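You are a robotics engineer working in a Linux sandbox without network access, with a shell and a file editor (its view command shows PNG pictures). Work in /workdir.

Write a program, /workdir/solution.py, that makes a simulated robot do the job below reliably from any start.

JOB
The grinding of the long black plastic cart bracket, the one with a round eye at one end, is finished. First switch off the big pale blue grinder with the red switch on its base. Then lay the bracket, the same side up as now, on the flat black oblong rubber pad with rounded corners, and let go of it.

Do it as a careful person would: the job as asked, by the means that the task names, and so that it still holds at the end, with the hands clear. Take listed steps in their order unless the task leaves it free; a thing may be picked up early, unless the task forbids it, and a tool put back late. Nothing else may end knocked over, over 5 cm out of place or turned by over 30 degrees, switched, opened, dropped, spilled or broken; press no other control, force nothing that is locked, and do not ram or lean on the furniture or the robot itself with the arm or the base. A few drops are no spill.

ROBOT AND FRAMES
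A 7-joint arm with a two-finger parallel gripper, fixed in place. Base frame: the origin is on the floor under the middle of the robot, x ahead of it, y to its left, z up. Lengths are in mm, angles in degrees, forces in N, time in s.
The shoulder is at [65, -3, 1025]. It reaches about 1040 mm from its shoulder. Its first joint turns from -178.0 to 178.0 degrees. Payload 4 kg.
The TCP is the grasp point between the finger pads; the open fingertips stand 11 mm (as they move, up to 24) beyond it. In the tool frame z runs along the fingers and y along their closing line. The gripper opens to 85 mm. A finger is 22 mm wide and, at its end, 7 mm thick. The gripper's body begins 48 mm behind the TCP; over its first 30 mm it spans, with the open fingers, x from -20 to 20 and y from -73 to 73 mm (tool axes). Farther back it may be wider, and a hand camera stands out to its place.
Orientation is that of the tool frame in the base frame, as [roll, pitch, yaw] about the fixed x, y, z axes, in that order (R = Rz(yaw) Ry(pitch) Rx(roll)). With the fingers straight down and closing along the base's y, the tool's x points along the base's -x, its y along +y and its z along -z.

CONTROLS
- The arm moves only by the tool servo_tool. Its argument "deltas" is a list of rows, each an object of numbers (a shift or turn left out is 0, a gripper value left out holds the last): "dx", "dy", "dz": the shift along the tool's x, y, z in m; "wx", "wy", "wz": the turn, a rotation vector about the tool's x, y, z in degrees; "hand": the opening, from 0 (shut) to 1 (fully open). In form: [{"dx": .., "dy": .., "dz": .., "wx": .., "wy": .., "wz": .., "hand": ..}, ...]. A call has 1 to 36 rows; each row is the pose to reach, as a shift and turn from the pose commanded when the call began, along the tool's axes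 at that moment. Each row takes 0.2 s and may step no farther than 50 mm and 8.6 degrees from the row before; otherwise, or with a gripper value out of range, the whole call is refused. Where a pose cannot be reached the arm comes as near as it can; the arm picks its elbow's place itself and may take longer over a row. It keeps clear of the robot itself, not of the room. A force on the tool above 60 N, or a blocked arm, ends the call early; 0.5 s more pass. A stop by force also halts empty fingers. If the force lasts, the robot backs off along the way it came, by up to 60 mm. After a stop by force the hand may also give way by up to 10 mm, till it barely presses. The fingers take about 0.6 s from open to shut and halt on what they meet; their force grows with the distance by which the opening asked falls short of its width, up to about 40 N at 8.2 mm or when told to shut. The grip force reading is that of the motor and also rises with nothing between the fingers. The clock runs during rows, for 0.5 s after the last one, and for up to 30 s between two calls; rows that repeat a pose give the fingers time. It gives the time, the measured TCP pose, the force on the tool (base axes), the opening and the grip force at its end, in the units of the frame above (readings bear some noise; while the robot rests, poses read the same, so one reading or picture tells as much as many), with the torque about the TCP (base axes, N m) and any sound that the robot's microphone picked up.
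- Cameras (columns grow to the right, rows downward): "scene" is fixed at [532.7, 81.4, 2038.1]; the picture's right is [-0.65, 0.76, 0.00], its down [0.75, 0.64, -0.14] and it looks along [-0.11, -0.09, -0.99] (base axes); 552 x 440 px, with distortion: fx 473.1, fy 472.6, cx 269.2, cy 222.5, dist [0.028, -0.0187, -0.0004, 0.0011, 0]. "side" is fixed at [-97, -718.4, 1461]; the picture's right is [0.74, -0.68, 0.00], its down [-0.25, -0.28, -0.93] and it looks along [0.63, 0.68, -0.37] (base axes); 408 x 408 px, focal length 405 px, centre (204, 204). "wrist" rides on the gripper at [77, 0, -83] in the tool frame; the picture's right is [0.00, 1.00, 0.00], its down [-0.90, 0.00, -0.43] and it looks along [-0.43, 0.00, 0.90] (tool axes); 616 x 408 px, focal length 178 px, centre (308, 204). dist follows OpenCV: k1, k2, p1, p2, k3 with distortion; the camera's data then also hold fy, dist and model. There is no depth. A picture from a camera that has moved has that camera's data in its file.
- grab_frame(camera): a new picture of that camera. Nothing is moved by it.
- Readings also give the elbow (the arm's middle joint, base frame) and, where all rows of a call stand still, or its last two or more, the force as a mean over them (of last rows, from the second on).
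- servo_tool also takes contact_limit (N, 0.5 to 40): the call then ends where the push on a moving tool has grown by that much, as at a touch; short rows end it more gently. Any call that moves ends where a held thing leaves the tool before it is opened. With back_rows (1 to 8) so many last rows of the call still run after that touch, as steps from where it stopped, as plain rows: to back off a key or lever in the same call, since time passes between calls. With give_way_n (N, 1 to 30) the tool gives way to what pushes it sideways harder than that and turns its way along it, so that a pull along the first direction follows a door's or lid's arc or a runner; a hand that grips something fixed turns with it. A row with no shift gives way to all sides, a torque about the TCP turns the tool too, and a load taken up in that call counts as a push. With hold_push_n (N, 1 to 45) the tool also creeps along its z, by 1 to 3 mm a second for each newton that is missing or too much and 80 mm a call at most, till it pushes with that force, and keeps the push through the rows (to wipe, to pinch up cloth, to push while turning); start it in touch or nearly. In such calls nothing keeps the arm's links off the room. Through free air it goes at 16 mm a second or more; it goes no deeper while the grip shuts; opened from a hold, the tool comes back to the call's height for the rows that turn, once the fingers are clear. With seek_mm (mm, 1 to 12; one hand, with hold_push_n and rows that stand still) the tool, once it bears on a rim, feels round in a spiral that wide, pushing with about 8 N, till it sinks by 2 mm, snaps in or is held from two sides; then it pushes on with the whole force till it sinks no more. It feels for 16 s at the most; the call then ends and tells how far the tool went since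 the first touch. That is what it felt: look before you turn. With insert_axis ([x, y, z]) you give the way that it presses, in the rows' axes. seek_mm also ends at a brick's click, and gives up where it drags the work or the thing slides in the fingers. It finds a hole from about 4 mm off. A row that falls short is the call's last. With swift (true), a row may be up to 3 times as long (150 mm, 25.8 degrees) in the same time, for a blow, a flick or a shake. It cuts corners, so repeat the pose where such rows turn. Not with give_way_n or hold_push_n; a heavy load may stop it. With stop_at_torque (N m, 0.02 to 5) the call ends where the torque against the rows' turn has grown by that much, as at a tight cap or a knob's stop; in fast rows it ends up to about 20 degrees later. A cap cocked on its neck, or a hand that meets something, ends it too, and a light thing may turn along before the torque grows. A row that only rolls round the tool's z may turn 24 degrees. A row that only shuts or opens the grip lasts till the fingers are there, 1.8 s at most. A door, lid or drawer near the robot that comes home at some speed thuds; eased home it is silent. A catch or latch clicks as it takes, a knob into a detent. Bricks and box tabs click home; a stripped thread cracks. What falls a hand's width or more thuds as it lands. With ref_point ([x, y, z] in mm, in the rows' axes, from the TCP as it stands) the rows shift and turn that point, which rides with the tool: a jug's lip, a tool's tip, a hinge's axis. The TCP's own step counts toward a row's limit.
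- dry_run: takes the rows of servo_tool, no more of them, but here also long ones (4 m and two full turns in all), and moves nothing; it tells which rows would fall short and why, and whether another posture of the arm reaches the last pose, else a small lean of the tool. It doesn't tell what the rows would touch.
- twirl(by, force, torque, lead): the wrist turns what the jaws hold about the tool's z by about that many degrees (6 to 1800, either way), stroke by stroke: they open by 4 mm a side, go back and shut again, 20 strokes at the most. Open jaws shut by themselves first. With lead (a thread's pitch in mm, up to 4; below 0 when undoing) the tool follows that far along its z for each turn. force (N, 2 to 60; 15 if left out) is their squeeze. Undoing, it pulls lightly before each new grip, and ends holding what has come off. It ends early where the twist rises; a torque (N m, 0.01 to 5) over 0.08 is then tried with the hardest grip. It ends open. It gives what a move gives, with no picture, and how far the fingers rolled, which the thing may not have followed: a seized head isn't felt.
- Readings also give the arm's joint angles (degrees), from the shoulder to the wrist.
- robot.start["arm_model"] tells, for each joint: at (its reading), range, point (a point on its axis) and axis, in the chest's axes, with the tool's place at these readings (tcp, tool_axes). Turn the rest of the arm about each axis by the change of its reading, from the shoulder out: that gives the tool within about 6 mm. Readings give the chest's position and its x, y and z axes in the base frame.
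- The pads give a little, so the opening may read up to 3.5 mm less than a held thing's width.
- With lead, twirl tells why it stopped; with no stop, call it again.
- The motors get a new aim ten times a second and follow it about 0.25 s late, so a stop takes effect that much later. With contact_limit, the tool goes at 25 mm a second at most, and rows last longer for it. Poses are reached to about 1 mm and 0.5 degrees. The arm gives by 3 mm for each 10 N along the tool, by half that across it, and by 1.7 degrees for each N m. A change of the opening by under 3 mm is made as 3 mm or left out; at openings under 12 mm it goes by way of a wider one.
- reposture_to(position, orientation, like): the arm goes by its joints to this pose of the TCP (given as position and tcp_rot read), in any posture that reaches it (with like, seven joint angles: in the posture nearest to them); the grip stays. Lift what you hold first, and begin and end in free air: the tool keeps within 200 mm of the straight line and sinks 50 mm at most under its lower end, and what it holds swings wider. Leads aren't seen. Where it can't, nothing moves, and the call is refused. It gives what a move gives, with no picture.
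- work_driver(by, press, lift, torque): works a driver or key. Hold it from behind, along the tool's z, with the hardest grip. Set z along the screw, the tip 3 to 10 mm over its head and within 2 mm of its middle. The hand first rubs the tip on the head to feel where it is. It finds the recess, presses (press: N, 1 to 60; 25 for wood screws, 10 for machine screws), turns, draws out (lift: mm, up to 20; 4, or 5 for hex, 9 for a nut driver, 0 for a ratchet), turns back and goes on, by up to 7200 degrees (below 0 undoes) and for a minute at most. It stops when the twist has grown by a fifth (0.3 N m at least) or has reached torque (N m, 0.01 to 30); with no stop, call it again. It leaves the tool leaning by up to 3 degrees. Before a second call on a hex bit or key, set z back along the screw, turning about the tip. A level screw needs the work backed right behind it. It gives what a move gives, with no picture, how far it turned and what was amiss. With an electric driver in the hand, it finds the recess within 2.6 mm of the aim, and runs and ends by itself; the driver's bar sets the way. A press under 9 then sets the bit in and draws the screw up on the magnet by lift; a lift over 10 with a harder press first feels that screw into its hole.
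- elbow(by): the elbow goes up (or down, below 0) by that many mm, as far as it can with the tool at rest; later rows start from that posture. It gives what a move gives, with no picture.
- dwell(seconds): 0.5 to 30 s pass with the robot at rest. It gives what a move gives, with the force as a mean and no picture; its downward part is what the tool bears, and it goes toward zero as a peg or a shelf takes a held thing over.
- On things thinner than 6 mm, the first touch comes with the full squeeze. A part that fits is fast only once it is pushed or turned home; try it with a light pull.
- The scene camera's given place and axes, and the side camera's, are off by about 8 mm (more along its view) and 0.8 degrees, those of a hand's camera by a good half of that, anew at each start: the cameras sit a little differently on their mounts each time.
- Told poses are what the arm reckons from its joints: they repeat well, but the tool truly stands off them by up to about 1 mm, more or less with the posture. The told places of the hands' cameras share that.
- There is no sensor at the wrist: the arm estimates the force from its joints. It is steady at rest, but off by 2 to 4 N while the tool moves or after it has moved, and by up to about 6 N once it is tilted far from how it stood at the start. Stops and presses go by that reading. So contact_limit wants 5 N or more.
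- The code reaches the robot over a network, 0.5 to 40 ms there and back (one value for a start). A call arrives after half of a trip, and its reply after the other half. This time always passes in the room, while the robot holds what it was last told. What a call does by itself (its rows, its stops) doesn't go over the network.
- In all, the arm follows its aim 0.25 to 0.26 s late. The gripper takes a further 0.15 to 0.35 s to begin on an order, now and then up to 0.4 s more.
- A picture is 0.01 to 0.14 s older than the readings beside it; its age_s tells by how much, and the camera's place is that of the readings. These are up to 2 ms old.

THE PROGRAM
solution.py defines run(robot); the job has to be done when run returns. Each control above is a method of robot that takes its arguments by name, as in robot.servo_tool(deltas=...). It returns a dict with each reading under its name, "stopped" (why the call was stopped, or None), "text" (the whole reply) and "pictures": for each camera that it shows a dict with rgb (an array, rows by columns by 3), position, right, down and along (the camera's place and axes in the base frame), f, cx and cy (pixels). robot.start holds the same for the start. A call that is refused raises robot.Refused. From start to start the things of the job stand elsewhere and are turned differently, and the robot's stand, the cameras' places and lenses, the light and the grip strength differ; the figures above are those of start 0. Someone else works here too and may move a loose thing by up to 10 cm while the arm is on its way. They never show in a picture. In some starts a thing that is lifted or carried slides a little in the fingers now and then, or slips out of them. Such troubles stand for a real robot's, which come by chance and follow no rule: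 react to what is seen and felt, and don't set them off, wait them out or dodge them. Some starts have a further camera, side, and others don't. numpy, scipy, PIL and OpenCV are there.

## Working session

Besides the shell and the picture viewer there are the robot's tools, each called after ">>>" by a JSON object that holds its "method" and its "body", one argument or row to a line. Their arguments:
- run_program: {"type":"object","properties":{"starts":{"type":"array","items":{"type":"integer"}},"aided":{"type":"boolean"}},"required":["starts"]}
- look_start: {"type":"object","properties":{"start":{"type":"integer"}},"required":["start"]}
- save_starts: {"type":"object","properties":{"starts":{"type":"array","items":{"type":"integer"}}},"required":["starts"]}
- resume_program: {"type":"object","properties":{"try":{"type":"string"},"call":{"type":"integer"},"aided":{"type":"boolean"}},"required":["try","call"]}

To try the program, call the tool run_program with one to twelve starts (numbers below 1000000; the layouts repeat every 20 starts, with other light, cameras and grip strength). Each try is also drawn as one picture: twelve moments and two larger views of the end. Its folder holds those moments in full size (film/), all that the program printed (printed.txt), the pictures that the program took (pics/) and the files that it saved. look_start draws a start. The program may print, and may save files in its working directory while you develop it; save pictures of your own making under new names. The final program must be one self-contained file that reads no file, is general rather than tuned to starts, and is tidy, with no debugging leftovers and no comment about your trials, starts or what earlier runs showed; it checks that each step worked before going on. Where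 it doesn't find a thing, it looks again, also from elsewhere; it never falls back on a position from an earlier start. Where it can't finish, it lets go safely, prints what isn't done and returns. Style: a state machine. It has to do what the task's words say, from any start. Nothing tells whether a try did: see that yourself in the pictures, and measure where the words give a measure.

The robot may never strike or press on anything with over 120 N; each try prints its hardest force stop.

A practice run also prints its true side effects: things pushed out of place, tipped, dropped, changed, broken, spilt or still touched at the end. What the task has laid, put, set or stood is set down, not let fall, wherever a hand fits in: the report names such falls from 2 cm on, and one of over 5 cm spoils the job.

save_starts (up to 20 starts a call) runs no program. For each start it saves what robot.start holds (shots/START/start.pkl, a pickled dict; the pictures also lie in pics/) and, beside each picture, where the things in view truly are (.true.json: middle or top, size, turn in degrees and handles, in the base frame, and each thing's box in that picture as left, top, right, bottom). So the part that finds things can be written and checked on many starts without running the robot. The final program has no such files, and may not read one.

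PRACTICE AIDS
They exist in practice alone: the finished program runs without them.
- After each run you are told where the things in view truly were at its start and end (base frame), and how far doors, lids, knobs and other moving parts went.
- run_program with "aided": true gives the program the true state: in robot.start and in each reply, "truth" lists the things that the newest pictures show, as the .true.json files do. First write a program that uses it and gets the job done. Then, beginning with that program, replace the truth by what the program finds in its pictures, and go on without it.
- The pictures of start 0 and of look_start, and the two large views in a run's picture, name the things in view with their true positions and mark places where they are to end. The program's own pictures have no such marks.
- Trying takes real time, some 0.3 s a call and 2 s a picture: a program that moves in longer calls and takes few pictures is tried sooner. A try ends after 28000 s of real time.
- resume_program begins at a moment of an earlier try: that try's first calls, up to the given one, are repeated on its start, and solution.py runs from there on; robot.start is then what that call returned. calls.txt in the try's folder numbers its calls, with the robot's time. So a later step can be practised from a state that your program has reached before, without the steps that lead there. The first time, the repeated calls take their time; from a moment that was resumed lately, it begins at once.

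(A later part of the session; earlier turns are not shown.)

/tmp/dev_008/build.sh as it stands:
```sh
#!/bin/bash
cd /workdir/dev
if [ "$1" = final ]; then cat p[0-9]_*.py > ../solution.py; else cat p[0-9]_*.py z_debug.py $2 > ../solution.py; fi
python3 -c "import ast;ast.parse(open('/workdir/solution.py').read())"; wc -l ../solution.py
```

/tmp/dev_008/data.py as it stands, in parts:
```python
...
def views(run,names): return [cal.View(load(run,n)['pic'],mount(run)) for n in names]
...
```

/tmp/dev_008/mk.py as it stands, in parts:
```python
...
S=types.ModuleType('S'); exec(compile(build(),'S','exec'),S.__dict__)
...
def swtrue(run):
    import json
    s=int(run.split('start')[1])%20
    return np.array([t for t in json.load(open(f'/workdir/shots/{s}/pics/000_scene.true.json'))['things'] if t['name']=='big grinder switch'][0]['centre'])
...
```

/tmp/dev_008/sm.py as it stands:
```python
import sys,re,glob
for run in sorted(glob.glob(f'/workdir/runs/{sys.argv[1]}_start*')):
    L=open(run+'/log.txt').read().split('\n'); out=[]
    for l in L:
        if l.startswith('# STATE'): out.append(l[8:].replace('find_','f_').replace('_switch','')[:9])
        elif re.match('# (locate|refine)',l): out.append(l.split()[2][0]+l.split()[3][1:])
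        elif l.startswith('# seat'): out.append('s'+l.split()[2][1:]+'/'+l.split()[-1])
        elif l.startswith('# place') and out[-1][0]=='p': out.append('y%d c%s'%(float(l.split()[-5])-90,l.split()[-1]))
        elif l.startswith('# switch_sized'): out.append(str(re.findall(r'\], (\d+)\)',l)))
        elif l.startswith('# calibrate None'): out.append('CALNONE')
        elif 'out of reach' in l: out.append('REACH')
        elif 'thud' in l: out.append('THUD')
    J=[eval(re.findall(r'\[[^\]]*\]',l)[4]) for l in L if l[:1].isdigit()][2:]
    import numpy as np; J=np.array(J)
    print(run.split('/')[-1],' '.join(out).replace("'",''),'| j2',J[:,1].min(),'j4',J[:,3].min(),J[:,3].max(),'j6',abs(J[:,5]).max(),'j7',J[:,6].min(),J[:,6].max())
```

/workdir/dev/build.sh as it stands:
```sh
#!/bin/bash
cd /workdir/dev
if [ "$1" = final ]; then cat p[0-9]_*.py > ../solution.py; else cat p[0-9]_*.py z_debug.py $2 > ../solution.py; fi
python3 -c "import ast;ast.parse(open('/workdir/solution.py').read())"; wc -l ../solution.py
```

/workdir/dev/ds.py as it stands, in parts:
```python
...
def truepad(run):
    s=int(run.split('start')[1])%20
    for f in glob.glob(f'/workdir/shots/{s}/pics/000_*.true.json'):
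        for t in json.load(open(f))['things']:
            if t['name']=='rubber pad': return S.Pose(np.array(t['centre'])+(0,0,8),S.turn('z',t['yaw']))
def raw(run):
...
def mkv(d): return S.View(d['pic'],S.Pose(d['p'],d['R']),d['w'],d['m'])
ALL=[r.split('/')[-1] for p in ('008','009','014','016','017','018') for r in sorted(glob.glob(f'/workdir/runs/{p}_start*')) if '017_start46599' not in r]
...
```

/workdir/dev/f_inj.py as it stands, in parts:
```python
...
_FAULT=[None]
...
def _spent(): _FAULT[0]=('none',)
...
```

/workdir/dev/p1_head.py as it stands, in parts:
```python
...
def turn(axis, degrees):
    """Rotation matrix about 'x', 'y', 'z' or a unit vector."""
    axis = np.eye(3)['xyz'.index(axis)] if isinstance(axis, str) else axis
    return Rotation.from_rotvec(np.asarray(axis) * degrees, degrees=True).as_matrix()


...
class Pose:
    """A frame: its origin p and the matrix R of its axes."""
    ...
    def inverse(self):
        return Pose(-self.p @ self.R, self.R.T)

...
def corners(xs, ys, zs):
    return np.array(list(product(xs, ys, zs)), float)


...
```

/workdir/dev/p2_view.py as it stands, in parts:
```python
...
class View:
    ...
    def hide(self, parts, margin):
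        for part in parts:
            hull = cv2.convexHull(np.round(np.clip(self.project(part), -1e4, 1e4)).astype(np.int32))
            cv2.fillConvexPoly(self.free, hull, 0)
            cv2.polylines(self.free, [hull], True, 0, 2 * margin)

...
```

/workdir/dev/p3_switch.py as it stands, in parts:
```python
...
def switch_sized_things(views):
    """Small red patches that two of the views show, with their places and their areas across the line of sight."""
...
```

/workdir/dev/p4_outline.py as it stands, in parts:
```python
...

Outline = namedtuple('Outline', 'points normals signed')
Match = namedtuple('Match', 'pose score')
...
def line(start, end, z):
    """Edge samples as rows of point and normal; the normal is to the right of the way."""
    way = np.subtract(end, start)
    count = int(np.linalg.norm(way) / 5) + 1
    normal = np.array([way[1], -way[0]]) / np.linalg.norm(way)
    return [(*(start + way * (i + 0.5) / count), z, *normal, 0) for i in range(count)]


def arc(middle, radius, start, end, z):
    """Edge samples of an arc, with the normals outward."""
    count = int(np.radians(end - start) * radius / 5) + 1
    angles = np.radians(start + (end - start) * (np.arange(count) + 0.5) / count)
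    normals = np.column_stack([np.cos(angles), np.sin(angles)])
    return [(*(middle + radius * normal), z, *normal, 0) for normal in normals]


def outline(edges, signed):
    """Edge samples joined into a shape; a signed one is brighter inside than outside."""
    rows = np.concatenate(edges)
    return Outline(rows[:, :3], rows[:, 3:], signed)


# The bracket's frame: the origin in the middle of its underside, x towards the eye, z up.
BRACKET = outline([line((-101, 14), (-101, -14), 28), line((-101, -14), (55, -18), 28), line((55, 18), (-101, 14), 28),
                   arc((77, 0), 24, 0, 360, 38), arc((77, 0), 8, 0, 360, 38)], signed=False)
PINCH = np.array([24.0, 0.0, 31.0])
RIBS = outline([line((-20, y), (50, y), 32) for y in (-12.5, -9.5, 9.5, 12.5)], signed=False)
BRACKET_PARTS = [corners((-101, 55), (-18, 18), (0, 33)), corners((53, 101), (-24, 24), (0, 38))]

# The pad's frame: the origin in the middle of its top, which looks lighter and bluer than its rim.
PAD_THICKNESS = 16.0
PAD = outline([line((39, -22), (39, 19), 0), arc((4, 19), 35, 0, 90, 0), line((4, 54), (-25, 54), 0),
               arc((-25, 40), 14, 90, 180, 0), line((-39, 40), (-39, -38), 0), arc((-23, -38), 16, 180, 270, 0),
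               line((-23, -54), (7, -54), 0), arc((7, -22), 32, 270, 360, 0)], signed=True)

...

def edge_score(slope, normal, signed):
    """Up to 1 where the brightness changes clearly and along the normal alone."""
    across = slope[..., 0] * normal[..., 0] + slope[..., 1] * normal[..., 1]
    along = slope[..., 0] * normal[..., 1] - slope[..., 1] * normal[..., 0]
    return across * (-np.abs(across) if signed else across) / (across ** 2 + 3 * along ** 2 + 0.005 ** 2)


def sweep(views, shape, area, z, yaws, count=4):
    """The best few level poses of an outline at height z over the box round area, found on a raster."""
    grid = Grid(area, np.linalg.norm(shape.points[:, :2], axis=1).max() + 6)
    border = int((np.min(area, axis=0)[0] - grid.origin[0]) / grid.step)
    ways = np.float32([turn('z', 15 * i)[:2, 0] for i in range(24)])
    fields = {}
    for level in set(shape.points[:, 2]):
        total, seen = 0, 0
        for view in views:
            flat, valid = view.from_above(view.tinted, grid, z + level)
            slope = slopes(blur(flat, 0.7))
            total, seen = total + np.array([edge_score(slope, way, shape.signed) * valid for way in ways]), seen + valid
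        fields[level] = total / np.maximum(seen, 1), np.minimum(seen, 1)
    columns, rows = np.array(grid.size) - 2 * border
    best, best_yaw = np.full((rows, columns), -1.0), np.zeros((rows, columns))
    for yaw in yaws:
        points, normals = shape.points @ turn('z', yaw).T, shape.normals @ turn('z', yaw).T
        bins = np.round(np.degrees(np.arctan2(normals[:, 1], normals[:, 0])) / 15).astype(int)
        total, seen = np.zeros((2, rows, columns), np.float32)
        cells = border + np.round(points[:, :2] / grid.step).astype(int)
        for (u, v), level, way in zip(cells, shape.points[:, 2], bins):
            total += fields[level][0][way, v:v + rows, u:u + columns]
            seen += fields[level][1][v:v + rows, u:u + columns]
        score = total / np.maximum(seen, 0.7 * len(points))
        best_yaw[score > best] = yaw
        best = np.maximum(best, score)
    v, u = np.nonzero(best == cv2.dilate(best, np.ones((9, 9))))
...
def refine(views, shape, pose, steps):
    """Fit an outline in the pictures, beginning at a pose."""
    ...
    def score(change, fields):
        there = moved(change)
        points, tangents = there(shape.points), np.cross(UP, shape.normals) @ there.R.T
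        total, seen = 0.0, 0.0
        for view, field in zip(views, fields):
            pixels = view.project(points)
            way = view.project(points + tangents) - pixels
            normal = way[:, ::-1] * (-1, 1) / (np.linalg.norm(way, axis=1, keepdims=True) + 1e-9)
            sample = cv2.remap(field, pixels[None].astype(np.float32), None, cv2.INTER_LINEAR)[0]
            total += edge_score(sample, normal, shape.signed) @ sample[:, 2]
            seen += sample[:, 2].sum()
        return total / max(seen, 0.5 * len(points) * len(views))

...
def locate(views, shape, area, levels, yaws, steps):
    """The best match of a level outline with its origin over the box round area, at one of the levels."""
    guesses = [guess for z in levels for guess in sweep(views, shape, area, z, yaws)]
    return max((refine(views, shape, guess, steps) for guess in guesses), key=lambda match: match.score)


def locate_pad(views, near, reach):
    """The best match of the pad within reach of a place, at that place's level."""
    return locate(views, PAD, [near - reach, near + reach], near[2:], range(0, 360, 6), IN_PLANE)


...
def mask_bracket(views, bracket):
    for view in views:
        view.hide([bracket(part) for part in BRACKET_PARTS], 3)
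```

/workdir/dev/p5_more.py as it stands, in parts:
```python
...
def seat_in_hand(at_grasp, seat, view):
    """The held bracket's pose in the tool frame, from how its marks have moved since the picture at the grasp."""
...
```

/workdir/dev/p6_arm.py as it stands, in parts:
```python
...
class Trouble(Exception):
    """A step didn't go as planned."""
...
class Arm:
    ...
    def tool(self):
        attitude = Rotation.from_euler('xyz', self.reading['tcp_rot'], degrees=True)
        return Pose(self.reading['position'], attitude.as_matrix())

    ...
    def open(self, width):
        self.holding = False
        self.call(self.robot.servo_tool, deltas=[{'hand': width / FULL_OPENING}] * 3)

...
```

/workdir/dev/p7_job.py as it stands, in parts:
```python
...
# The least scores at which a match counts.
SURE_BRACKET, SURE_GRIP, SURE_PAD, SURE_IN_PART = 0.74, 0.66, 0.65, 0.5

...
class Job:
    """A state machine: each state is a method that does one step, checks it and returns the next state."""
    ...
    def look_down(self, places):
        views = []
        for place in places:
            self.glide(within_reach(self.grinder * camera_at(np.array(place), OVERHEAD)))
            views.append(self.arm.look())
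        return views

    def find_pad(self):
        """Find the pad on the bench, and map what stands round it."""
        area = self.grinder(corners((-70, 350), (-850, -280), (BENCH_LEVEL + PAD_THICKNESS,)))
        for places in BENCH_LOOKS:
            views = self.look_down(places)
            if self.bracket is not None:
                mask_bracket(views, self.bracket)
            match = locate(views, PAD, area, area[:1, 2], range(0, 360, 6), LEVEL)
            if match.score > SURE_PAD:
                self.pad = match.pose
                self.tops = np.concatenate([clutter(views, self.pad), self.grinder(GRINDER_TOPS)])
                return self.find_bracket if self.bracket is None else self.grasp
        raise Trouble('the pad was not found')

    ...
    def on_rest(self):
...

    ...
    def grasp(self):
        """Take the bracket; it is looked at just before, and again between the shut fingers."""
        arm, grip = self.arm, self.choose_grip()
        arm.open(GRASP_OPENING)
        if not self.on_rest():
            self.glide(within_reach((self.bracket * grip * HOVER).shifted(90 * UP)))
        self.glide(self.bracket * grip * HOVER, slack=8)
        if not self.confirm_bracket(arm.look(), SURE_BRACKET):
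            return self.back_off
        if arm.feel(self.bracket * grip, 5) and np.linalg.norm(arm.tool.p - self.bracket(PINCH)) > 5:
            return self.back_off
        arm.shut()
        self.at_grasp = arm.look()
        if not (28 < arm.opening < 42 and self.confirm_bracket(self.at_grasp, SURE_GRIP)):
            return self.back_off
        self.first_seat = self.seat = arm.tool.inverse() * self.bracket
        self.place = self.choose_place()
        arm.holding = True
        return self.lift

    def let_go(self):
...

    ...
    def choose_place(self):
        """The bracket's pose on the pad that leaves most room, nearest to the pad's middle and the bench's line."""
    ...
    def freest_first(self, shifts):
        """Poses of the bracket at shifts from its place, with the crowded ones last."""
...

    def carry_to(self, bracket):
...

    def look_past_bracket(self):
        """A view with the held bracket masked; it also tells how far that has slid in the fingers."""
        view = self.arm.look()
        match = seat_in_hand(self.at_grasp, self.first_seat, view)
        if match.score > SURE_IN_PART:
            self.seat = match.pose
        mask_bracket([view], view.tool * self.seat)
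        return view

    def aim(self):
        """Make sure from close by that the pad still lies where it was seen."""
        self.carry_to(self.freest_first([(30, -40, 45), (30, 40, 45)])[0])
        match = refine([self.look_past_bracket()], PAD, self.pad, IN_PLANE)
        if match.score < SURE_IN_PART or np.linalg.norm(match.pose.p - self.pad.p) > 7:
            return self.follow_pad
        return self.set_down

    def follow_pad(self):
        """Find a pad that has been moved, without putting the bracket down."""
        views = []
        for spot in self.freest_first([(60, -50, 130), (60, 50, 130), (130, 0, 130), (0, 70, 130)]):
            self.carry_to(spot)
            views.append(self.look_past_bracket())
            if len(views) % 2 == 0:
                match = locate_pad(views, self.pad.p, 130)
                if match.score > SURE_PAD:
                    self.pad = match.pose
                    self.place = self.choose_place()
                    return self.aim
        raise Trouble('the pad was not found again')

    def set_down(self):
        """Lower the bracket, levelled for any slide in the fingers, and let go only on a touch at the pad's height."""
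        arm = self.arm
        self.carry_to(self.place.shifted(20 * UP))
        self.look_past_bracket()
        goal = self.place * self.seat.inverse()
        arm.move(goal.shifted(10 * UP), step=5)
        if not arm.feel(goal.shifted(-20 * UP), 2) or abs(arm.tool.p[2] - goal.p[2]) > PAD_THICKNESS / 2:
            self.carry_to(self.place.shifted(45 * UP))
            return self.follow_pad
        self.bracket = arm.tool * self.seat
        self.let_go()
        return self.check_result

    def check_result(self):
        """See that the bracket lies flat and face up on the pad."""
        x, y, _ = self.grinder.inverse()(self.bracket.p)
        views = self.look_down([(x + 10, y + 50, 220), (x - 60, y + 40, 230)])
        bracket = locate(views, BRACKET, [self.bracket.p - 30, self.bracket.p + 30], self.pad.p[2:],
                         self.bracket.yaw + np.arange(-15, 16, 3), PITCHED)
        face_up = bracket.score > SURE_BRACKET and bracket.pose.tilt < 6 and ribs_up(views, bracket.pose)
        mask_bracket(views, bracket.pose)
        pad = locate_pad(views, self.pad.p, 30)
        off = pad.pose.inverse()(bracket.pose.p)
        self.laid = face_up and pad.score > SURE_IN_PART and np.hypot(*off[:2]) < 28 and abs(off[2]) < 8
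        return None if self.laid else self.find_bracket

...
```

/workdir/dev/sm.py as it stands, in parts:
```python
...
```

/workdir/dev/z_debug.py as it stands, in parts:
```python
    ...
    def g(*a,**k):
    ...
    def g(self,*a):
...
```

```bash
cd /workdir/dev && mkdir -p v1 && cp p[0-9]_*.py v1/ && python3 - <<'E'
def sub(f,*pairs):
    s=open(f).read()
    for a,b in pairs:
        assert s.count(a)==1,(f,a,s.count(a))
        s=s.replace(a,b)
    open(f,'w').write(s)
sub('p4_outline.py',
("'points normals signed'","'points normals'"),
('''def outline(edges, signed):
    """Edge samples joined into a shape; a signed one is brighter inside than outside."""
    rows = np.concatenate(edges)
    return Outline(rows[:, :3], rows[:, 3:], signed)''','''def outline(*edges):
    """Edge samples joined into a shape."""
    rows = np.concatenate(edges)
    return Outline(rows[:, :3], rows[:, 3:])'''),
('''BRACKET = outline([line((-101, 14), (-101, -14), 28), line((-101, -14), (55, -18), 28), line((55, 18), (-101, 14), 28),
                   arc((77, 0), 24, 0, 360, 38), arc((77, 0), 8, 0, 360, 38)], signed=False)''',
'''BRACKET = outline(line((-101, 14), (-101, -14), 28), line((-101, -14), (55, -18), 28), line((55, 18), (-101, 14), 28),
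                  arc((77, 0), 24, 0, 360, 38), arc((77, 0), 8, 0, 360, 38))'''),
("RIBS = outline([line((-20, y), (50, y), 32) for y in (-12.5, -9.5, 9.5, 12.5)], signed=False)",
 "RIBS = outline(*(line((-20, y), (50, y), 32) for y in (-12.5, -9.5, 9.5, 12.5)))"),
("# The pad's frame: the origin in the middle of its top, which looks lighter and bluer than its rim.","# The pad's frame: the origin in the middle of its top."),
('''PAD = outline([line((39, -22), (39, 19), 0), arc((4, 19), 35, 0, 90, 0), line((4, 54), (-25, 54), 0),
               arc((-25, 40), 14, 90, 180, 0), line((-39, 40), (-39, -38), 0), arc((-23, -38), 16, 180, 270, 0),
               line((-23, -54), (7, -54), 0), arc((7, -22), 32, 270, 360, 0)], signed=True)''',
'''PAD = outline(line((39, -22), (39, 19), 0), arc((4, 19), 35, 0, 90, 0), line((4, 54), (-25, 54), 0),
              arc((-25, 40), 14, 90, 180, 0), line((-39, 40), (-39, -38), 0), arc((-23, -38), 16, 180, 270, 0),
              line((-23, -54), (7, -54), 0), arc((7, -22), 32, 270, 360, 0))'''),
("def edge_score(slope, normal, signed):\n    \"\"\"Up to 1 where the brightness changes clearly and along the normal alone.\"\"\"",
 "def edge_score(slope, normal):\n    \"\"\"Up to 1 where the brightness changes clearly, either way, and along the normal alone.\"\"\""),
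("    return across * (-np.abs(across) if signed else across) / (across","    return across ** 2 / (across"),
("for i in range(24)])","for i in range(12)])"),
("edge_score(slope, way, shape.signed)","edge_score(slope, way)"),
("/ 15).astype(int)\n","/ 15).astype(int) % 12\n"),
("edge_score(sample, normal, shape.signed)","edge_score(sample, normal)"),
)
sub('p7_job.py',
("SURE_BRACKET, SURE_GRIP, SURE_PAD, SURE_IN_PART = 0.74, 0.66, 0.65, 0.5",
 "SURE_BRACKET, SURE_GRIP, SURE_SEAT = 0.74, 0.66, 0.5\nSURE_PAD, SURE_PAD_PART = 0.68, 0.6"),
("        if match.score > SURE_IN_PART:\n            self.seat","        if match.score > SURE_SEAT:\n            self.seat"),
("if match.score < SURE_IN_PART or","if match.score < SURE_PAD_PART or"),
("pad.score > SURE_IN_PART and","pad.score > SURE_PAD_PART and"),
('''                    self.pad = match.pose
                    self.place = self.choose_place()
                    return self.aim
''','''                    moved = np.linalg.norm(match.pose.p - self.pad.p) > 7
                    self.pad = match.pose
                    self.place = self.choose_place()
                    return self.aim if moved else self.set_down
'''),
('''        self.let_go()
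        return self.find_bracket if self.visits[self.put_aside] < 3 else None
''','''        self.bracket = arm.tool * self.seat
        self.let_go()
        return self.find_bracket if self.on_rest() else self.check_result
'''),
)
E
cat > t26.py <<'E'
from ds import *
from multiprocessing import Pool
cv2.setNumThreads(1)
def held(run,ks):
    r=raw(run); sw=swtrue(run); g=mkv(r[20])
    B=S.refine([mkv(r[19])],S.BRACKET,S.Pose(sw+(-48,-204,80),S.turn('z',90)),S.LEVEL).pose
    seat=g.tool.inverse()*S.refine([g],S.BRACKET,B,S.IN_PLANE).pose
    V=[mkv(r[k]) for k in ks]
    for v in V: S.mask_bracket([v],v.tool*S.seat_in_hand(g,seat,v).pose)
    return V
def check(run):
    r=raw(run); T=truepad(run); V=[mkv(d) for d in r[-2:]]; P=S.refine([mkv(d) for d in r[11:17]],S.PAD,T,S.LEVEL).pose
    b=S.locate(V,S.BRACKET,[P.p-30,P.p+30],P.p[2:],90+np.arange(-30,16,3),S.PITCHED)
    ribs=S.refine(V,S.RIBS,b.pose,(0,.5,0,0,0,0)).score
    S.mask_bracket(V,b.pose); p=S.locate_pad(V,P.p,30); off=p.pose.inverse()(b.pose.p)
    return b.score,ribs,b.pose.tilt,p.score,np.linalg.norm((p.pose.p-T.p)[:2]),np.hypot(*off[:2]),off[2]
if __name__=='__main__':
    for run,ks in (('018_start46599',(22,23)),('018_start46599',(22,23,24,25)),('014_start646',(23,24))):
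        T=truepad(run); V=held(run,ks); m=S.locate_pad(V,T.p-(0,0,2),130)
        for v in V: v.hide([T(S.corners((-42,42),(-57,57),(0,-16)))],1)
        print(run,ks,'%.2f'%m.score,m.pose.p-T.p,'false %.2f'%S.locate_pad(V,T.p-(0,0,2),130).score)
    run='018_start46599'; r=raw(run); V=[mkv(d) for d in r[36:42]]; S.mask_bracket(V,S.Pose([550.9,-336.3,915.8],S.turn('z',89.9)))
    area=swtrue(run)+S.corners((-70,350),(-850,-280),(S.BENCH_LEVEL+16,)); m=S.locate(V,S.PAD,area,area[:1,2],range(0,360,6),S.LEVEL); print('under bracket %.2f'%m.score,m.pose.p)
    with Pool(2) as p: R=np.array(p.map(check,[a for a in ALL if a[:3] not in ('008','018')]))
    print('b ribs tilt pad paderr dxy dz\n',R.min(0),'\n',R.max(0),np.sort(R[:,3])[:5])
E
export OMP_NUM_THREADS=1; time python3 t26.py
```

```text
018_start46599 (22, 23) 0.87 [ 0.38  2.24 -2.  ] false 0.51
018_start46599 (22, 23, 24, 25) 0.64 [ 0.55  1.92 -2.  ] false 0.43
014_start646 (23, 24) 0.89 [-1.88 -0.62 -2.  ] false 0.55
under bracket 0.84 [ 550.23 -332.39  915.06]
b ribs tilt pad paderr dxy dz
 [ 0.89  0.77  0.01  0.81  0.21  0.63 -0.74] 
 [ 0.94  0.96  1.13  0.97  4.38 15.47  3.76] [0.81 0.84 0.86 0.87 0.88]
real	0m26.325s
user	0m36.341s
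sys	0m4.521s
```

```bash
cd /workdir/dev && python3 - <<'E'
def sub(f,*pairs):
    s=open(f).read()
    for a,b in pairs:
        assert s.count(a)==1,(f,a,s.count(a))
        s=s.replace(a,b)
    open(f,'w').write(s)
s=open('p7_job.py').read()
a=s.index('        views = []\n        for spot in self.freest_first([(60'); b=s.index("        raise Trouble('the pad was not found again')")
sub('p7_job.py',(s[a:b],'''        views, spots = [], self.freest_first([(60, -50, 130), (60, 50, 130), (130, 0, 130), (0, 70, 130)])
        for pair, least in ((spots[:2], SURE_PAD), (spots[2:], SURE_PAD_PART)):
            for spot in pair:
                self.carry_to(spot)
                views.append(self.look_past_bracket())
            match = locate_pad(views, self.pad.p, 130)
            if match.score > least:
                moved = np.linalg.norm(match.pose.p - self.pad.p) > 7
                self.pad = match.pose
                self.place = self.choose_place()
                return self.aim if moved else self.set_down
'''),
('''        return self.find_bracket if self.on_rest() else self.check_result
''','''        if not self.on_rest():
            return self.check_result
        return self.find_bracket if self.visits[self.put_aside] < 3 else None
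'''))
E
cat > t27.py <<'E'
# margins of every score on all stored runs
from t26 import *
def one(run):
    r=raw(run); sw=swtrue(run); V=[mkv(d) for d in r]
    off=1 if run.startswith('008') else 0
    G=S.Pose(sw,np.eye(3)); area=G(S.corners((-110,0),(-310,-100),(S.REST_LEVEL,)))
    b=S.locate(V[17:19],S.BRACKET,area,area[:1,2],range(0,360,3),S.LEVEL)
    h=S.refine([V[19]],S.BRACKET,b.pose,S.IN_PLANE); g=S.refine([V[20]],S.BRACKET,h.pose,S.IN_PLANE)
    seat=V[20].tool.inverse()*g.pose; s=S.seat_in_hand(V[20],seat,V[21]).score
    def area_of(vs):
        t=[t for t in S.switch_sized_things(vs) if np.linalg.norm(t.place-sw)<45]; return t[0].area if len(t)==1 else -len(t)
    return (b.score,h.score,g.score,s,check(run)[1],area_of(V[7:9]),area_of(V[9:11]),b.pose.p[2]-1032,*(h.pose.p[:2]-sw[:2]-(-48,-204)))
if __name__=='__main__':
    A=[a for a in ALL if a[:3] not in ('008','018')]
    with Pool(2) as p: R=np.array(p.map(one,A))
    for i,n in enumerate('find hover grip seat ribs on off dz dx dy'.split()):
        o=np.argsort(R[:,i]); print(n,R[o[:4],i],A[o[0]],'...',R[o[-3:],i],A[o[-1]])
E
export OMP_NUM_THREADS=1; time python3 t27.py
```

```text
find [0.84 0.85 0.87 0.87] 014_start8890 ... [0.92 0.92 0.93] 014_start30362
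hover [0.86 0.86 0.87 0.88] 014_start2201 ... [0.93 0.93 0.93] 014_start77727
grip [0.77 0.78 0.81 0.81] 016_start326589 ... [0.9  0.91 0.91] 014_start123452
seat [0.79 0.85 0.85 0.85] 014_start4483 ... [0.95 0.96 0.97] 009_start37
ribs [0.77 0.83 0.84 0.85] 017_start24357 ... [0.94 0.95 0.96] 009_start37
on [122.78 127.14 127.47 128.71] 009_start39 ... [163.14 163.73 167.91] 017_start90919
off [310.4  313.74 316.19 318.35] 014_start646 ... [357.1  358.43 378.02] 017_start90919
dz [-1.19 -0.94 -0.56 -0.31] 014_start646 ... [2.04 2.07 2.76] 016_start82105
dx [-2.26 -2.16 -1.66 -1.62] 017_start68705 ... [0.81 1.5  1.86] 017_start24357
dy [-3.11 -2.37 -1.75 -1.67] 016_start82105 ... [1.4  1.43 2.45] 016_start548731
real	0m28.593s
user	0m46.926s
sys	0m3.907s
```

```bash
cd /workdir/dev && cat f_inj.py | head -60
```

```text
# ---- injected faults (dev only), chosen by the pad's place
_FAULT=[None]
def _hook(name):
    def deco(g):
        f=getattr(Job,name)
        def h(self): return g(self,f,_FAULT[0])
        h.__name__=name; setattr(Job,name,h)
    return deco
def _loosen(arm,w): arm.call(arm.robot.servo_tool,deltas=[{'hand':w/85}]*4)
def _spent(): _FAULT[0]=('none',)
@_hook('find_pad')
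def _(self,f,k):
    r=f(self)
    if k is None:
        q=self.grinder.inverse()(self.pad.p)[:2]
        k=_FAULT[0]=FAULTS[min(FAULTS,key=lambda k:np.linalg.norm(q-k))]; _note('FAULT',k)
        if k[0]=='pad': self.pad=self.pad.shifted(np.array([*k[1],0.]))
    return r
@_hook('lift')
def _(self,f,k):
    arm=self.arm
    if k[0]=='restdrop':
        _spent(); arm.move(arm.tool.shifted(10*UP),step=5); _loosen(arm,50); arm.move(arm.tool.shifted(35*UP)); _loosen(arm,0)
    if k[0]=='trouble_rest':
        _spent(); arm.move(arm.tool.shifted(14*UP),step=5); raise Trouble('injected')
    return f(self)
@_hook('aim')
def _(self,f,k):
    arm=self.arm
    if k[0]=='drop':
        _spent(); self.carry_to(self.place*Pose(k[1],turn('z',k[2]))); _loosen(arm,50); arm.move(arm.tool.shifted(40*UP)); _loosen(arm,0)
    if k[0]=='trouble': _spent(); raise Trouble('injected')
    return f(self)
@_hook('set_down')
def _(self,f,k):
    if k[0]=='late':
        _spent(); d=np.array([*k[1],0.]); self.place=self.place.shifted(d); self.pad=self.pad.shifted(d*k[2])
    return f(self)
```

```bash
cd /workdir/dev && cp f_inj.py /tmp/inj.py && cat >> /tmp/inj.py <<'E'
_aim=Job.aim
def aim(self):
    if _FAULT[0][0]=='doubt':
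        _spent(); self.carry_to(self.freest_first([(30, -40, 45), (30, 40, 45)])[0]); return self.follow_pad
    return _aim(self)
Job.aim=aim
# keys: pad place minus switch place
FAULTS={(-22,-559):('none',), (-12,-647):('trouble',), (16,-597):('pad',(45,-30)), (5,-546):('doubt',), (19,-621):('pad',(-25,35))}
E
./build.sh dev /tmp/inj.py
```

```text
1101 ../solution.py
```

>>> {"method": "run_program", "body": {
  "starts": [46599,0,1,12,7]
}}

```text
start 46599: the program ran to its end; ended at 111 s after 77 calls; force stops 0; side effects: none; picture: runs/019_start46599/film.png
truly, at the start (base frame, mm): big grinder switch middle [573.0, 225.0, 952.0], turned to 25.0 degrees (shut -25.0, open 25.0); cracked cart bracket middle [525.0, 21.0, 1053.0], turned -90.0 degrees; rubber pad middle [551.0, -334.0, 908.0], turned -180.0 degrees; big grinder right eye shield middle [661.0, 20.0, 1199.0], turned to 160.0 degrees (shut -48.0, open 160.0); coarse grinding wheel middle [670.0, 20.0, 1062.0], turned to 131958.0 degrees (shut 0.0, open 360.0); drill bit middle [548.0, -181.0, 902.0], turned 6.0 degrees; drill bit middle [550.0, -187.0, 902.0], turned 6.0 degrees; drill bit middle [551.0, -194.0, 902.0], turned 6.0 degrees; drill bit middle [552.0, -200.0, 902.0], turned 6.0 degrees; drill bit middle [553.0, -207.0, 902.0], turned 6.0 degrees; drill bit middle [554.0, -214.0, 902.0], turned 6.0 degrees; drill bit middle [556.0, -220.0, 902.0], turned 6.0 degrees; backing pad middle [585.0, -21.0, 912.0], turned -90.0 degrees; hex nut middle [661.0, -202.0, 909.0], turned 17.0 degrees
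truly, at the end (base frame, mm): big grinder switch middle [573.0, 225.0, 942.0], turned to -24.9 degrees (shut -25.0, open 25.0); cracked cart bracket middle [551.0, -337.0, 935.0], turned -90.0 degrees; rubber pad middle [551.0, -334.0, 908.0], turned -180.0 degrees; drill bit middle [556.0, -220.0, 902.0], turned 6.0 degrees; drill bit middle [554.0, -214.0, 902.0], turned 6.0 degrees; drill bit middle [553.0, -207.0, 902.0], turned 6.0 degrees; drill bit middle [552.0, -200.0, 902.0], turned 6.0 degrees; drill bit middle [551.0, -194.0, 902.0], turned 6.0 degrees; drill bit middle [550.0, -187.0, 902.0], turned 6.0 degrees; drill bit middle [548.0, -181.0, 902.0], turned 6.0 degrees; hex nut middle [661.0, -202.0, 909.0], turned 17.0 degrees; shallow tin middle [670.0, -194.0, 915.0], turned -90.0 degrees; washer middle [682.0, -191.0, 905.0], turned -149.0 degrees; hex nut middle [686.0, -179.0, 909.0], turned -165.0 degrees; steel shim middle [736.0, -320.0, 901.0], turned -66.0 degrees; backing pad middle [585.0, -21.0, 912.0], turned -90.0 degrees
truly, parts that move: big grinder switch turns from -25 (shut) to 25 (open) degrees: 25 at the start, -24.9 to 25 on the way, -24.9 at the end; big grinder right eye shield turns from -48 (shut) to 160 (open) degrees: 160 at the start, 160 to 160 on the way, 160 at the end; coarse grinding wheel turns from 0 (shut) to 360 (open) degrees: 131958 at the start, 131958 to 1.30151e+06 on the way, 1.30151e+06 at the end; big grinder left eye shield turns from -48 (shut) to 160 (open) degrees: -48 at the start, -48 to -48 on the way, -48 at the end; fine grinding wheel turns from 0 (shut) to 360 (open) degrees: 516647 at the start, 516647 to 1.02469e+06 on the way, 1.02469e+06 at the end; small grinder right eye shield turns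 from -48 (shut) to 160 (open) degrees: 160 at the start, 160 to 160 on the way, 160 at the end; small grinding wheel turns from 0 (shut) to 360 (open) degrees: 0 at the start, 0 to 0 on the way, 0 at the end
Done.

start 0: the program ran to its end; ended at 97 s after 73 calls; force stops 0; side effects: none; picture: runs/019_start0/film.png
truly, at the start (base frame, mm): big grinder switch middle [623.0, 275.0, 952.0], turned to 25.0 degrees (shut -25.0, open 25.0); cracked cart bracket middle [575.0, 71.0, 1053.0], turned -90.0 degrees; rubber pad middle [611.0, -372.0, 908.0], turned -86.0 degrees; big grinder left eye shield middle [613.0, 520.0, 1145.0], turned to -48.0 degrees (shut -48.0, open 160.0)
truly, at the end (base frame, mm): big grinder switch middle [623.0, 275.0, 942.0], turned to -24.9 degrees (shut -25.0, open 25.0); cracked cart bracket middle [608.0, -378.0, 935.0], turned -90.0 degrees; rubber pad middle [611.0, -372.0, 908.0], turned -86.0 degrees; drill bit middle [606.0, -170.0, 902.0], turned 6.0 degrees; drill bit middle [604.0, -164.0, 902.0], turned 6.0 degrees; drill bit middle [603.0, -157.0, 902.0], turned 6.0 degrees; drill bit middle [602.0, -150.0, 902.0], turned 6.0 degrees; drill bit middle [601.0, -144.0, 902.0], turned 6.0 degrees; drill bit middle [600.0, -137.0, 902.0], turned 6.0 degrees; drill bit middle [598.0, -131.0, 902.0], turned 6.0 degrees; wide tape roll middle [701.0, -507.0, 946.0], turned -90.0 degrees; hex nut middle [711.0, -152.0, 909.0], turned 17.0 degrees; tin can middle [799.0, -374.0, 967.0], turned -90.0 degrees; welding rod stub middle [794.0, -375.0, 941.0], turned -81.0 degrees; welding rod stub middle [798.0, -374.0, 939.0], turned -89.0 degrees; shallow tin middle [720.0, -144.0, 915.0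], turned -90.0 degrees
truly, parts that move: big grinder switch turns from -25 (shut) to 25 (open) degrees: 25 at the start, -24.9 to 25 on the way, -24.9 at the end; big grinder left eye shield turns from -48 (shut) to 160 (open) degrees: -48 at the start, -48 to -48 on the way, -48 at the end; big grinder right eye shield turns from -48 (shut) to 160 (open) degrees: 160 at the start, 160 to 160 on the way, 160 at the end; coarse grinding wheel turns from 0 (shut) to 360 (open) degrees: 225300 at the start, 225300 to 1.10484e+06 on the way, 1.10484e+06 at the end; fine grinding wheel turns from 0 (shut) to 360 (open) degrees: 353538 at the start, 353538 to 1.09959e+06 on the way, 1.09959e+06 at the end; small grinder right eye shield turns from -48 (shut) to 160 (open) degrees: 160 at the start, 160 to 160 on the way, 160 at the end; small grinding wheel turns from 0 (shut) to 360 (open) degrees: 0 at the start, 0 to 0 on the way, 0 at the end
aim: injected
Done.

start 1: the program ran to its end; ended at 109 s after 87 calls; force stops 0; side effects: none; picture: runs/019_start1/film.png
truly, at the start (base frame, mm): big grinder switch middle [523.0, 275.0, 952.0], turned to 25.0 degrees (shut -25.0, open 25.0); cracked cart bracket middle [475.0, 71.0, 1053.0], turned -90.0 degrees; rubber pad middle [539.0, -322.0, 908.0], turned 110.0 degrees; big grinder right eye shield middle [611.0, 70.0, 1199.0], turned to 160.0 degrees (shut -48.0, open 160.0); coarse grinding wheel middle [620.0, 70.0, 1062.0], turned to 128839.4 degrees (shut 0.0, open 360.0); big grinder left eye shield middle [513.0, 520.0, 1145.0], turned to -48.0 degrees (shut -48.0, open 160.0); backing pad middle [535.0, 28.0, 912.0], turned -90.0 degrees
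truly, at the end (base frame, mm): big grinder switch middle [523.0, 275.0, 942.0], turned to -24.9 degrees (shut -25.0, open 25.0); cracked cart bracket middle [541.0, -326.0, 935.0], turned -91.0 degrees; rubber pad middle [539.0, -322.0, 908.0], turned 111.0 degrees; drill bit middle [506.0, -170.0, 902.0], turned 6.0 degrees; drill bit middle [504.0, -164.0, 902.0], turned 6.0 degrees; drill bit middle [503.0, -157.0, 902.0], turned 6.0 degrees; drill bit middle [502.0, -150.0, 902.0], turned 6.0 degrees; drill bit middle [501.0, -144.0, 902.0], turned 6.0 degrees; drill bit middle [500.0, -137.0, 902.0], turned 6.0 degrees; drill bit middle [498.0, -131.0, 902.0], turned 6.0 degrees; hex nut middle [611.0, -152.0, 909.0], turned 17.0 degrees; shallow tin middle [620.0, -144.0, 915.0], turned -90.0 degrees; washer middle [632.0, -142.0, 905.0], turned -149.0 degrees; hex nut middle [636.0, -129.0, 909.0], turned -165.0 degrees; steel shim middle [685.0, -270.0, 901.0], turned -66.0 degrees; tin can middle [699.0, -374.0, 967.0], turned -90.0 degrees
truly, parts that move: big grinder switch turns from -25 (shut) to 25 (open) degrees: 25 at the start, -24.9 to 25 on the way, -24.9 at the end; big grinder right eye shield turns from -48 (shut) to 160 (open) degrees: 160 at the start, 160 to 160 on the way, 160 at the end; coarse grinding wheel turns from 0 (shut) to 360 (open) degrees: 128839 at the start, 128839 to 1.04675e+06 on the way, 1.04675e+06 at the end; big grinder left eye shield turns from -48 (shut) to 160 (open) degrees: -48 at the start, -48 to -48 on the way, -48 at the end; fine grinding wheel turns from 0 (shut) to 360 (open) degrees: 258973 at the start, 258973 to 1.04493e+06 on the way, 1.04493e+06 at the end; small grinder right eye shield turns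 from -48 (shut) to 160 (open) degrees: 160 at the start, 160 to 160 on the way, 160 at the end; small grinding wheel turns from 0 (shut) to 360 (open) degrees: 0 at the start, 0 to 0 on the way, 0 at the end
Done.

start 12: the program ran to its end; ended at 103 s after 80 calls; force stops 0; side effects: none; picture: runs/019_start12/film.png
truly, at the start (base frame, mm): big grinder switch middle [573.0, 225.0, 952.0], turned to 25.0 degrees (shut -25.0, open 25.0); cracked cart bracket middle [525.0, 21.0, 1053.0], turned -90.0 degrees; rubber pad middle [578.0, -321.0, 908.0], turned -49.0 degrees; big grinder right eye shield middle [661.0, 20.0, 1199.0], turned to 160.0 degrees (shut -48.0, open 160.0); coarse grinding wheel middle [670.0, 20.0, 1062.0], turned to 128631.5 degrees (shut 0.0, open 360.0); backing pad middle [585.0, -22.0, 912.0], turned -90.0 degrees; drill bit middle [548.0, -181.0, 902.0], turned 6.0 degrees; drill bit middle [550.0, -187.0, 902.0], turned 6.0 degrees; drill bit middle [551.0, -194.0, 902.0], turned 6.0 degrees; drill bit middle [552.0, -201.0, 902.0], turned 6.0 degrees; drill bit middle [553.0, -207.0, 902.0], turned 6.0 degrees; drill bit middle [554.0, -214.0, 902.0], turned 6.0 degrees; drill bit middle [556.0, -220.0, 902.0], turned 6.0 degrees
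truly, at the end (base frame, mm): big grinder switch middle [573.0, 225.0, 942.0], turned to -24.9 degrees (shut -25.0, open 25.0); cracked cart bracket middle [577.0, -327.0, 935.0], turned -90.0 degrees; rubber pad middle [578.0, -321.0, 908.0], turned -49.0 degrees; drill bit middle [556.0, -220.0, 902.0], turned 6.0 degrees; drill bit middle [554.0, -214.0, 902.0], turned 6.0 degrees; drill bit middle [553.0, -207.0, 902.0], turned 6.0 degrees; drill bit middle [552.0, -201.0, 902.0], turned 6.0 degrees; drill bit middle [551.0, -194.0, 902.0], turned 6.0 degrees; drill bit middle [550.0, -187.0, 902.0], turned 6.0 degrees; drill bit middle [548.0, -181.0, 902.0], turned 6.0 degrees; shallow tin middle [670.0, -194.0, 915.0], turned -90.0 degrees; washer middle [682.0, -192.0, 905.0], turned -149.0 degrees; hex nut middle [686.0, -179.0, 909.0], turned -165.0 degrees; steel shim middle [735.0, -320.0, 901.0], turned -66.0 degrees; brass cap middle [724.0, -139.0, 904.0], turned -90.0 degrees; backing pad middle [585.0, -22.0, 912.0], turned -90.0 degrees
truly, parts that move: big grinder switch turns from -25 (shut) to 25 (open) degrees: 25 at the start, -24.9 to 25 on the way, -24.9 at the end; big grinder right eye shield turns from -48 (shut) to 160 (open) degrees: 160 at the start, 160 to 160 on the way, 160 at the end; coarse grinding wheel turns from 0 (shut) to 360 (open) degrees: 128632 at the start, 128632 to 1.12186e+06 on the way, 1.12186e+06 at the end; big grinder left eye shield turns from -48 (shut) to 160 (open) degrees: -48 at the start, -48 to -48 on the way, -48 at the end; fine grinding wheel turns from 0 (shut) to 360 (open) degrees: 294515 at the start, 294515 to 1.1196e+06 on the way, 1.1196e+06 at the end; small grinder right eye shield turns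 from -48 (shut) to 160 (open) degrees: 160 at the start, 160 to 160 on the way, 160 at the end; small grinding wheel turns from 0 (shut) to 360 (open) degrees: 0 at the start, 0 to 0 on the way, 0 at the end
Done.

start 7: the program ran to its end; ended at 120 s after 83 calls; force stops 0; side effects: none; picture: runs/019_start7/film.png
truly, at the start (base frame, mm): big grinder switch middle [623.0, 225.0, 952.0], turned to 25.0 degrees (shut -25.0, open 25.0); cracked cart bracket middle [575.0, 21.0, 1053.0], turned -90.0 degrees; rubber pad middle [642.0, -396.0, 908.0], turned 65.0 degrees; big grinder right eye shield middle [711.0, 20.0, 1199.0], turned to 160.0 degrees (shut -48.0, open 160.0); drill bit middle [598.0, -181.0, 902.0], turned 6.0 degrees; drill bit middle [600.0, -187.0, 902.0], turned 6.0 degrees; drill bit middle [601.0, -194.0, 902.0], turned 6.0 degrees; drill bit middle [602.0, -200.0, 902.0], turned 6.0 degrees; drill bit middle [603.0, -207.0, 902.0], turned 6.0 degrees; drill bit middle [604.0, -214.0, 902.0], turned 6.0 degrees; drill bit middle [606.0, -220.0, 902.0], turned 6.0 degrees
truly, at the end (base frame, mm): big grinder switch middle [623.0, 225.0, 942.0], turned to -24.9 degrees (shut -25.0, open 25.0); cracked cart bracket middle [642.0, -402.0, 935.0], turned -101.0 degrees; rubber pad middle [642.0, -396.0, 908.0], turned 65.0 degrees; drill bit middle [606.0, -220.0, 902.0], turned 6.0 degrees; drill bit middle [604.0, -214.0, 902.0], turned 6.0 degrees; drill bit middle [603.0, -207.0, 902.0], turned 6.0 degrees; drill bit middle [602.0, -200.0, 902.0], turned 6.0 degrees; drill bit middle [601.0, -194.0, 902.0], turned 6.0 degrees; drill bit middle [600.0, -187.0, 902.0], turned 6.0 degrees; drill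 bit middle [598.0, -181.0, 902.0], turned 6.0 degrees; hex nut middle [711.0, -202.0, 909.0], turned 17.0 degrees; shallow tin middle [720.0, -194.0, 915.0], turned -90.0 degrees; tin can middle [799.0, -424.0, 967.0], turned -90.0 degrees; welding rod stub middle [794.0, -425.0, 941.0], turned -81.0 degrees; steel shim middle [786.0, -320.0, 901.0], turned -66.0 degrees; washer middle [732.0, -191.0, 905.0], turned -149.0 degrees
truly, parts that move: big grinder switch turns from -25 (shut) to 25 (open) degrees: 25 at the start, -24.9 to 25 on the way, -24.9 at the end; big grinder right eye shield turns from -48 (shut) to 160 (open) degrees: 160 at the start, 160 to 160 on the way, 160 at the end; big grinder left eye shield turns from -48 (shut) to 160 (open) degrees: -48 at the start, -48 to -48 on the way, -48 at the end; coarse grinding wheel turns from 0 (shut) to 360 (open) degrees: 480913 at the start, 480913 to 1.3181e+06 on the way, 1.3181e+06 at the end; fine grinding wheel turns from 0 (shut) to 360 (open) degrees: 525788 at the start, 525788 to 1.31789e+06 on the way, 1.31789e+06 at the end; small grinder right eye shield turns from -48 (shut) to 160 (open) degrees: 160 at the start, 160 to 160 on the way, 160 at the end; small grinding wheel turns from 0 (shut) to 360 (open) degrees: 0 at the start, 0 to 0 on the way, 0 at the end
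Done.
```

```bash
cd /workdir/dev && python3 sm.py 019 | sed 's/ f_grinder.*f_pad//' | cut -c1-260; grep -h FAULT ../runs/019_*/log.txt; ./build.sh final; awk 'length>120' ../solution.py; md5sum ../solution.py; diff final_v1.txt ../solution.py | grep '^>'
```

```text
019_start0 p.88 f_bracket b.90 grasp b.89 b.78 lift put_aside check_res b.93 o.97 p.88 | j2 -18.9 j4 19.3 125.3 j6 109.3 j7 -121.9 123.6
019_start1 p.94 f_bracket b.90 grasp b.91 b.86 lift aim s.93/0.1 p.42 y-15 c3.1 follow_pa s.93/0.0 s.92/0.1 p.67 s.92/0.1 s.87/0.7 p.81 aim s.92/0.0 p.94 y0 c0.0 set_down s.91/0.0 check_res b.93 o.93 p.95 | j2 -19.0 j4 25.7 135.0 j6 112.7 j7 -151.4 121.8
019_start12 p.86 f_bracket b.90 grasp b.90 b.82 lift follow_pa s.93/0.1 s.95/0.0 p.80 set_down s.95/0.1 check_res b.90 o.92 p.84 | j2 -18.8 j4 30.6 134.1 j6 109.8 j7 -141.4 121.9
019_start46599 p.87 f_bracket b.88 grasp b.88 b.80 lift aim s.84/3.9 p.75 y0 c0.0 set_down s.83/4.0 check_res b.91 o.91 p.80 | j2 -18.7 j4 32.4 135.1 j6 109.9 j7 -141.5 125.7
019_start7 p.96 f_bracket b.92 grasp b.92 b.86 lift aim s.92/0.2 p.29 y0 c0.0 follow_pa s.89/0.3 s.91/0.1 p.97 aim s.91/0.2 p.97 y-10 c0.0 set_down s.90/0.2 check_res b.91 o.86 p.96 | j2 -18.4 j4 22.9 127.8 j6 106.7 j7 -128.2 134.9
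# FAULT ('trouble',)
# FAULT ('pad', (45, -30))
# FAULT ('doubt',)
# FAULT ('none',)
# FAULT ('pad', (-25, 35))
1005 ../solution.py
db67be9b9c44a7646272205690e0088b  ../solution.py
> Outline = namedtuple('Outline', 'points normals')
> def outline(*edges):
>     """Edge samples joined into a shape."""
>     return Outline(rows[:, :3], rows[:, 3:])
> BRACKET = outline(line((-101, 14), (-101, -14), 28), line((-101, -14), (55, -18), 28), line((55, 18), (-101, 14), 28),
>                   arc((77, 0), 24, 0, 360, 38), arc((77, 0), 8, 0, 360, 38))
> RIBS = outline(*(line((-20, y), (50, y), 32) for y in (-12.5, -9.5, 9.5, 12.5)))
> # The pad's frame: the origin in the middle of its top.
> PAD = outline(line((39, -22), (39, 19), 0), arc((4, 19), 35, 0, 90, 0), line((4, 54), (-25, 54), 0),
>               arc((-25, 40), 14, 90, 180, 0), line((-39, 40), (-39, -38), 0), arc((-23, -38), 16, 180, 270, 0),
>               line((-23, -54), (7, -54), 0), arc((7, -22), 32, 270, 360, 0))
> def edge_score(slope, normal):
>     """Up to 1 where the brightness changes clearly, either way, and along the normal alone."""
>     return across ** 2 / (across ** 2 + 3 * along ** 2 + 0.005 ** 2)
>     ways = np.float32([turn('z', 15 * i)[:2, 0] for i in range(12)])
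>             total, seen = total + np.array([edge_score(slope, way) * valid for way in ways]), seen + valid
>         bins = np.round(np.degrees(np.arctan2(normals[:, 1], normals[:, 0])) / 15).astype(int) % 12
>             total += edge_score(sample, normal) @ sample[:, 2]
> SURE_BRACKET, SURE_GRIP, SURE_SEAT = 0.74, 0.66, 0.5
> SURE_PAD, SURE_PAD_PART = 0.68, 0.6
>         if match.score > SURE_SEAT:
>         if match.score < SURE_PAD_PART or np.linalg.norm(match.pose.p - self.pad.p) > 7:
>         views, spots = [], self.freest_first([(60, -50, 130), (60, 50, 130), (130, 0, 130), (0, 70, 130)])
>         for pair, least in ((spots[:2], SURE_PAD), (spots[2:], SURE_PAD_PART)):
>             for spot in pair:
>                 self.carry_to(spot)
>                 views.append(self.look_past_bracket())
>             match = locate_pad(views, self.pad.p, 130)
>             if match.score > least:
>                 moved = np.linalg.norm(match.pose.p - self.pad.p) > 7
>                 self.pad = match.pose
>                 self.place = self.choose_place()
>                 return self.aim if moved else self.set_down
>         self.laid = face_up and pad.score > SURE_PAD_PART and np.hypot(*off[:2]) < 28 and abs(off[2]) < 8
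>         self.bracket = arm.tool * self.seat
>         if not self.on_rest():
>             return self.check_result
```

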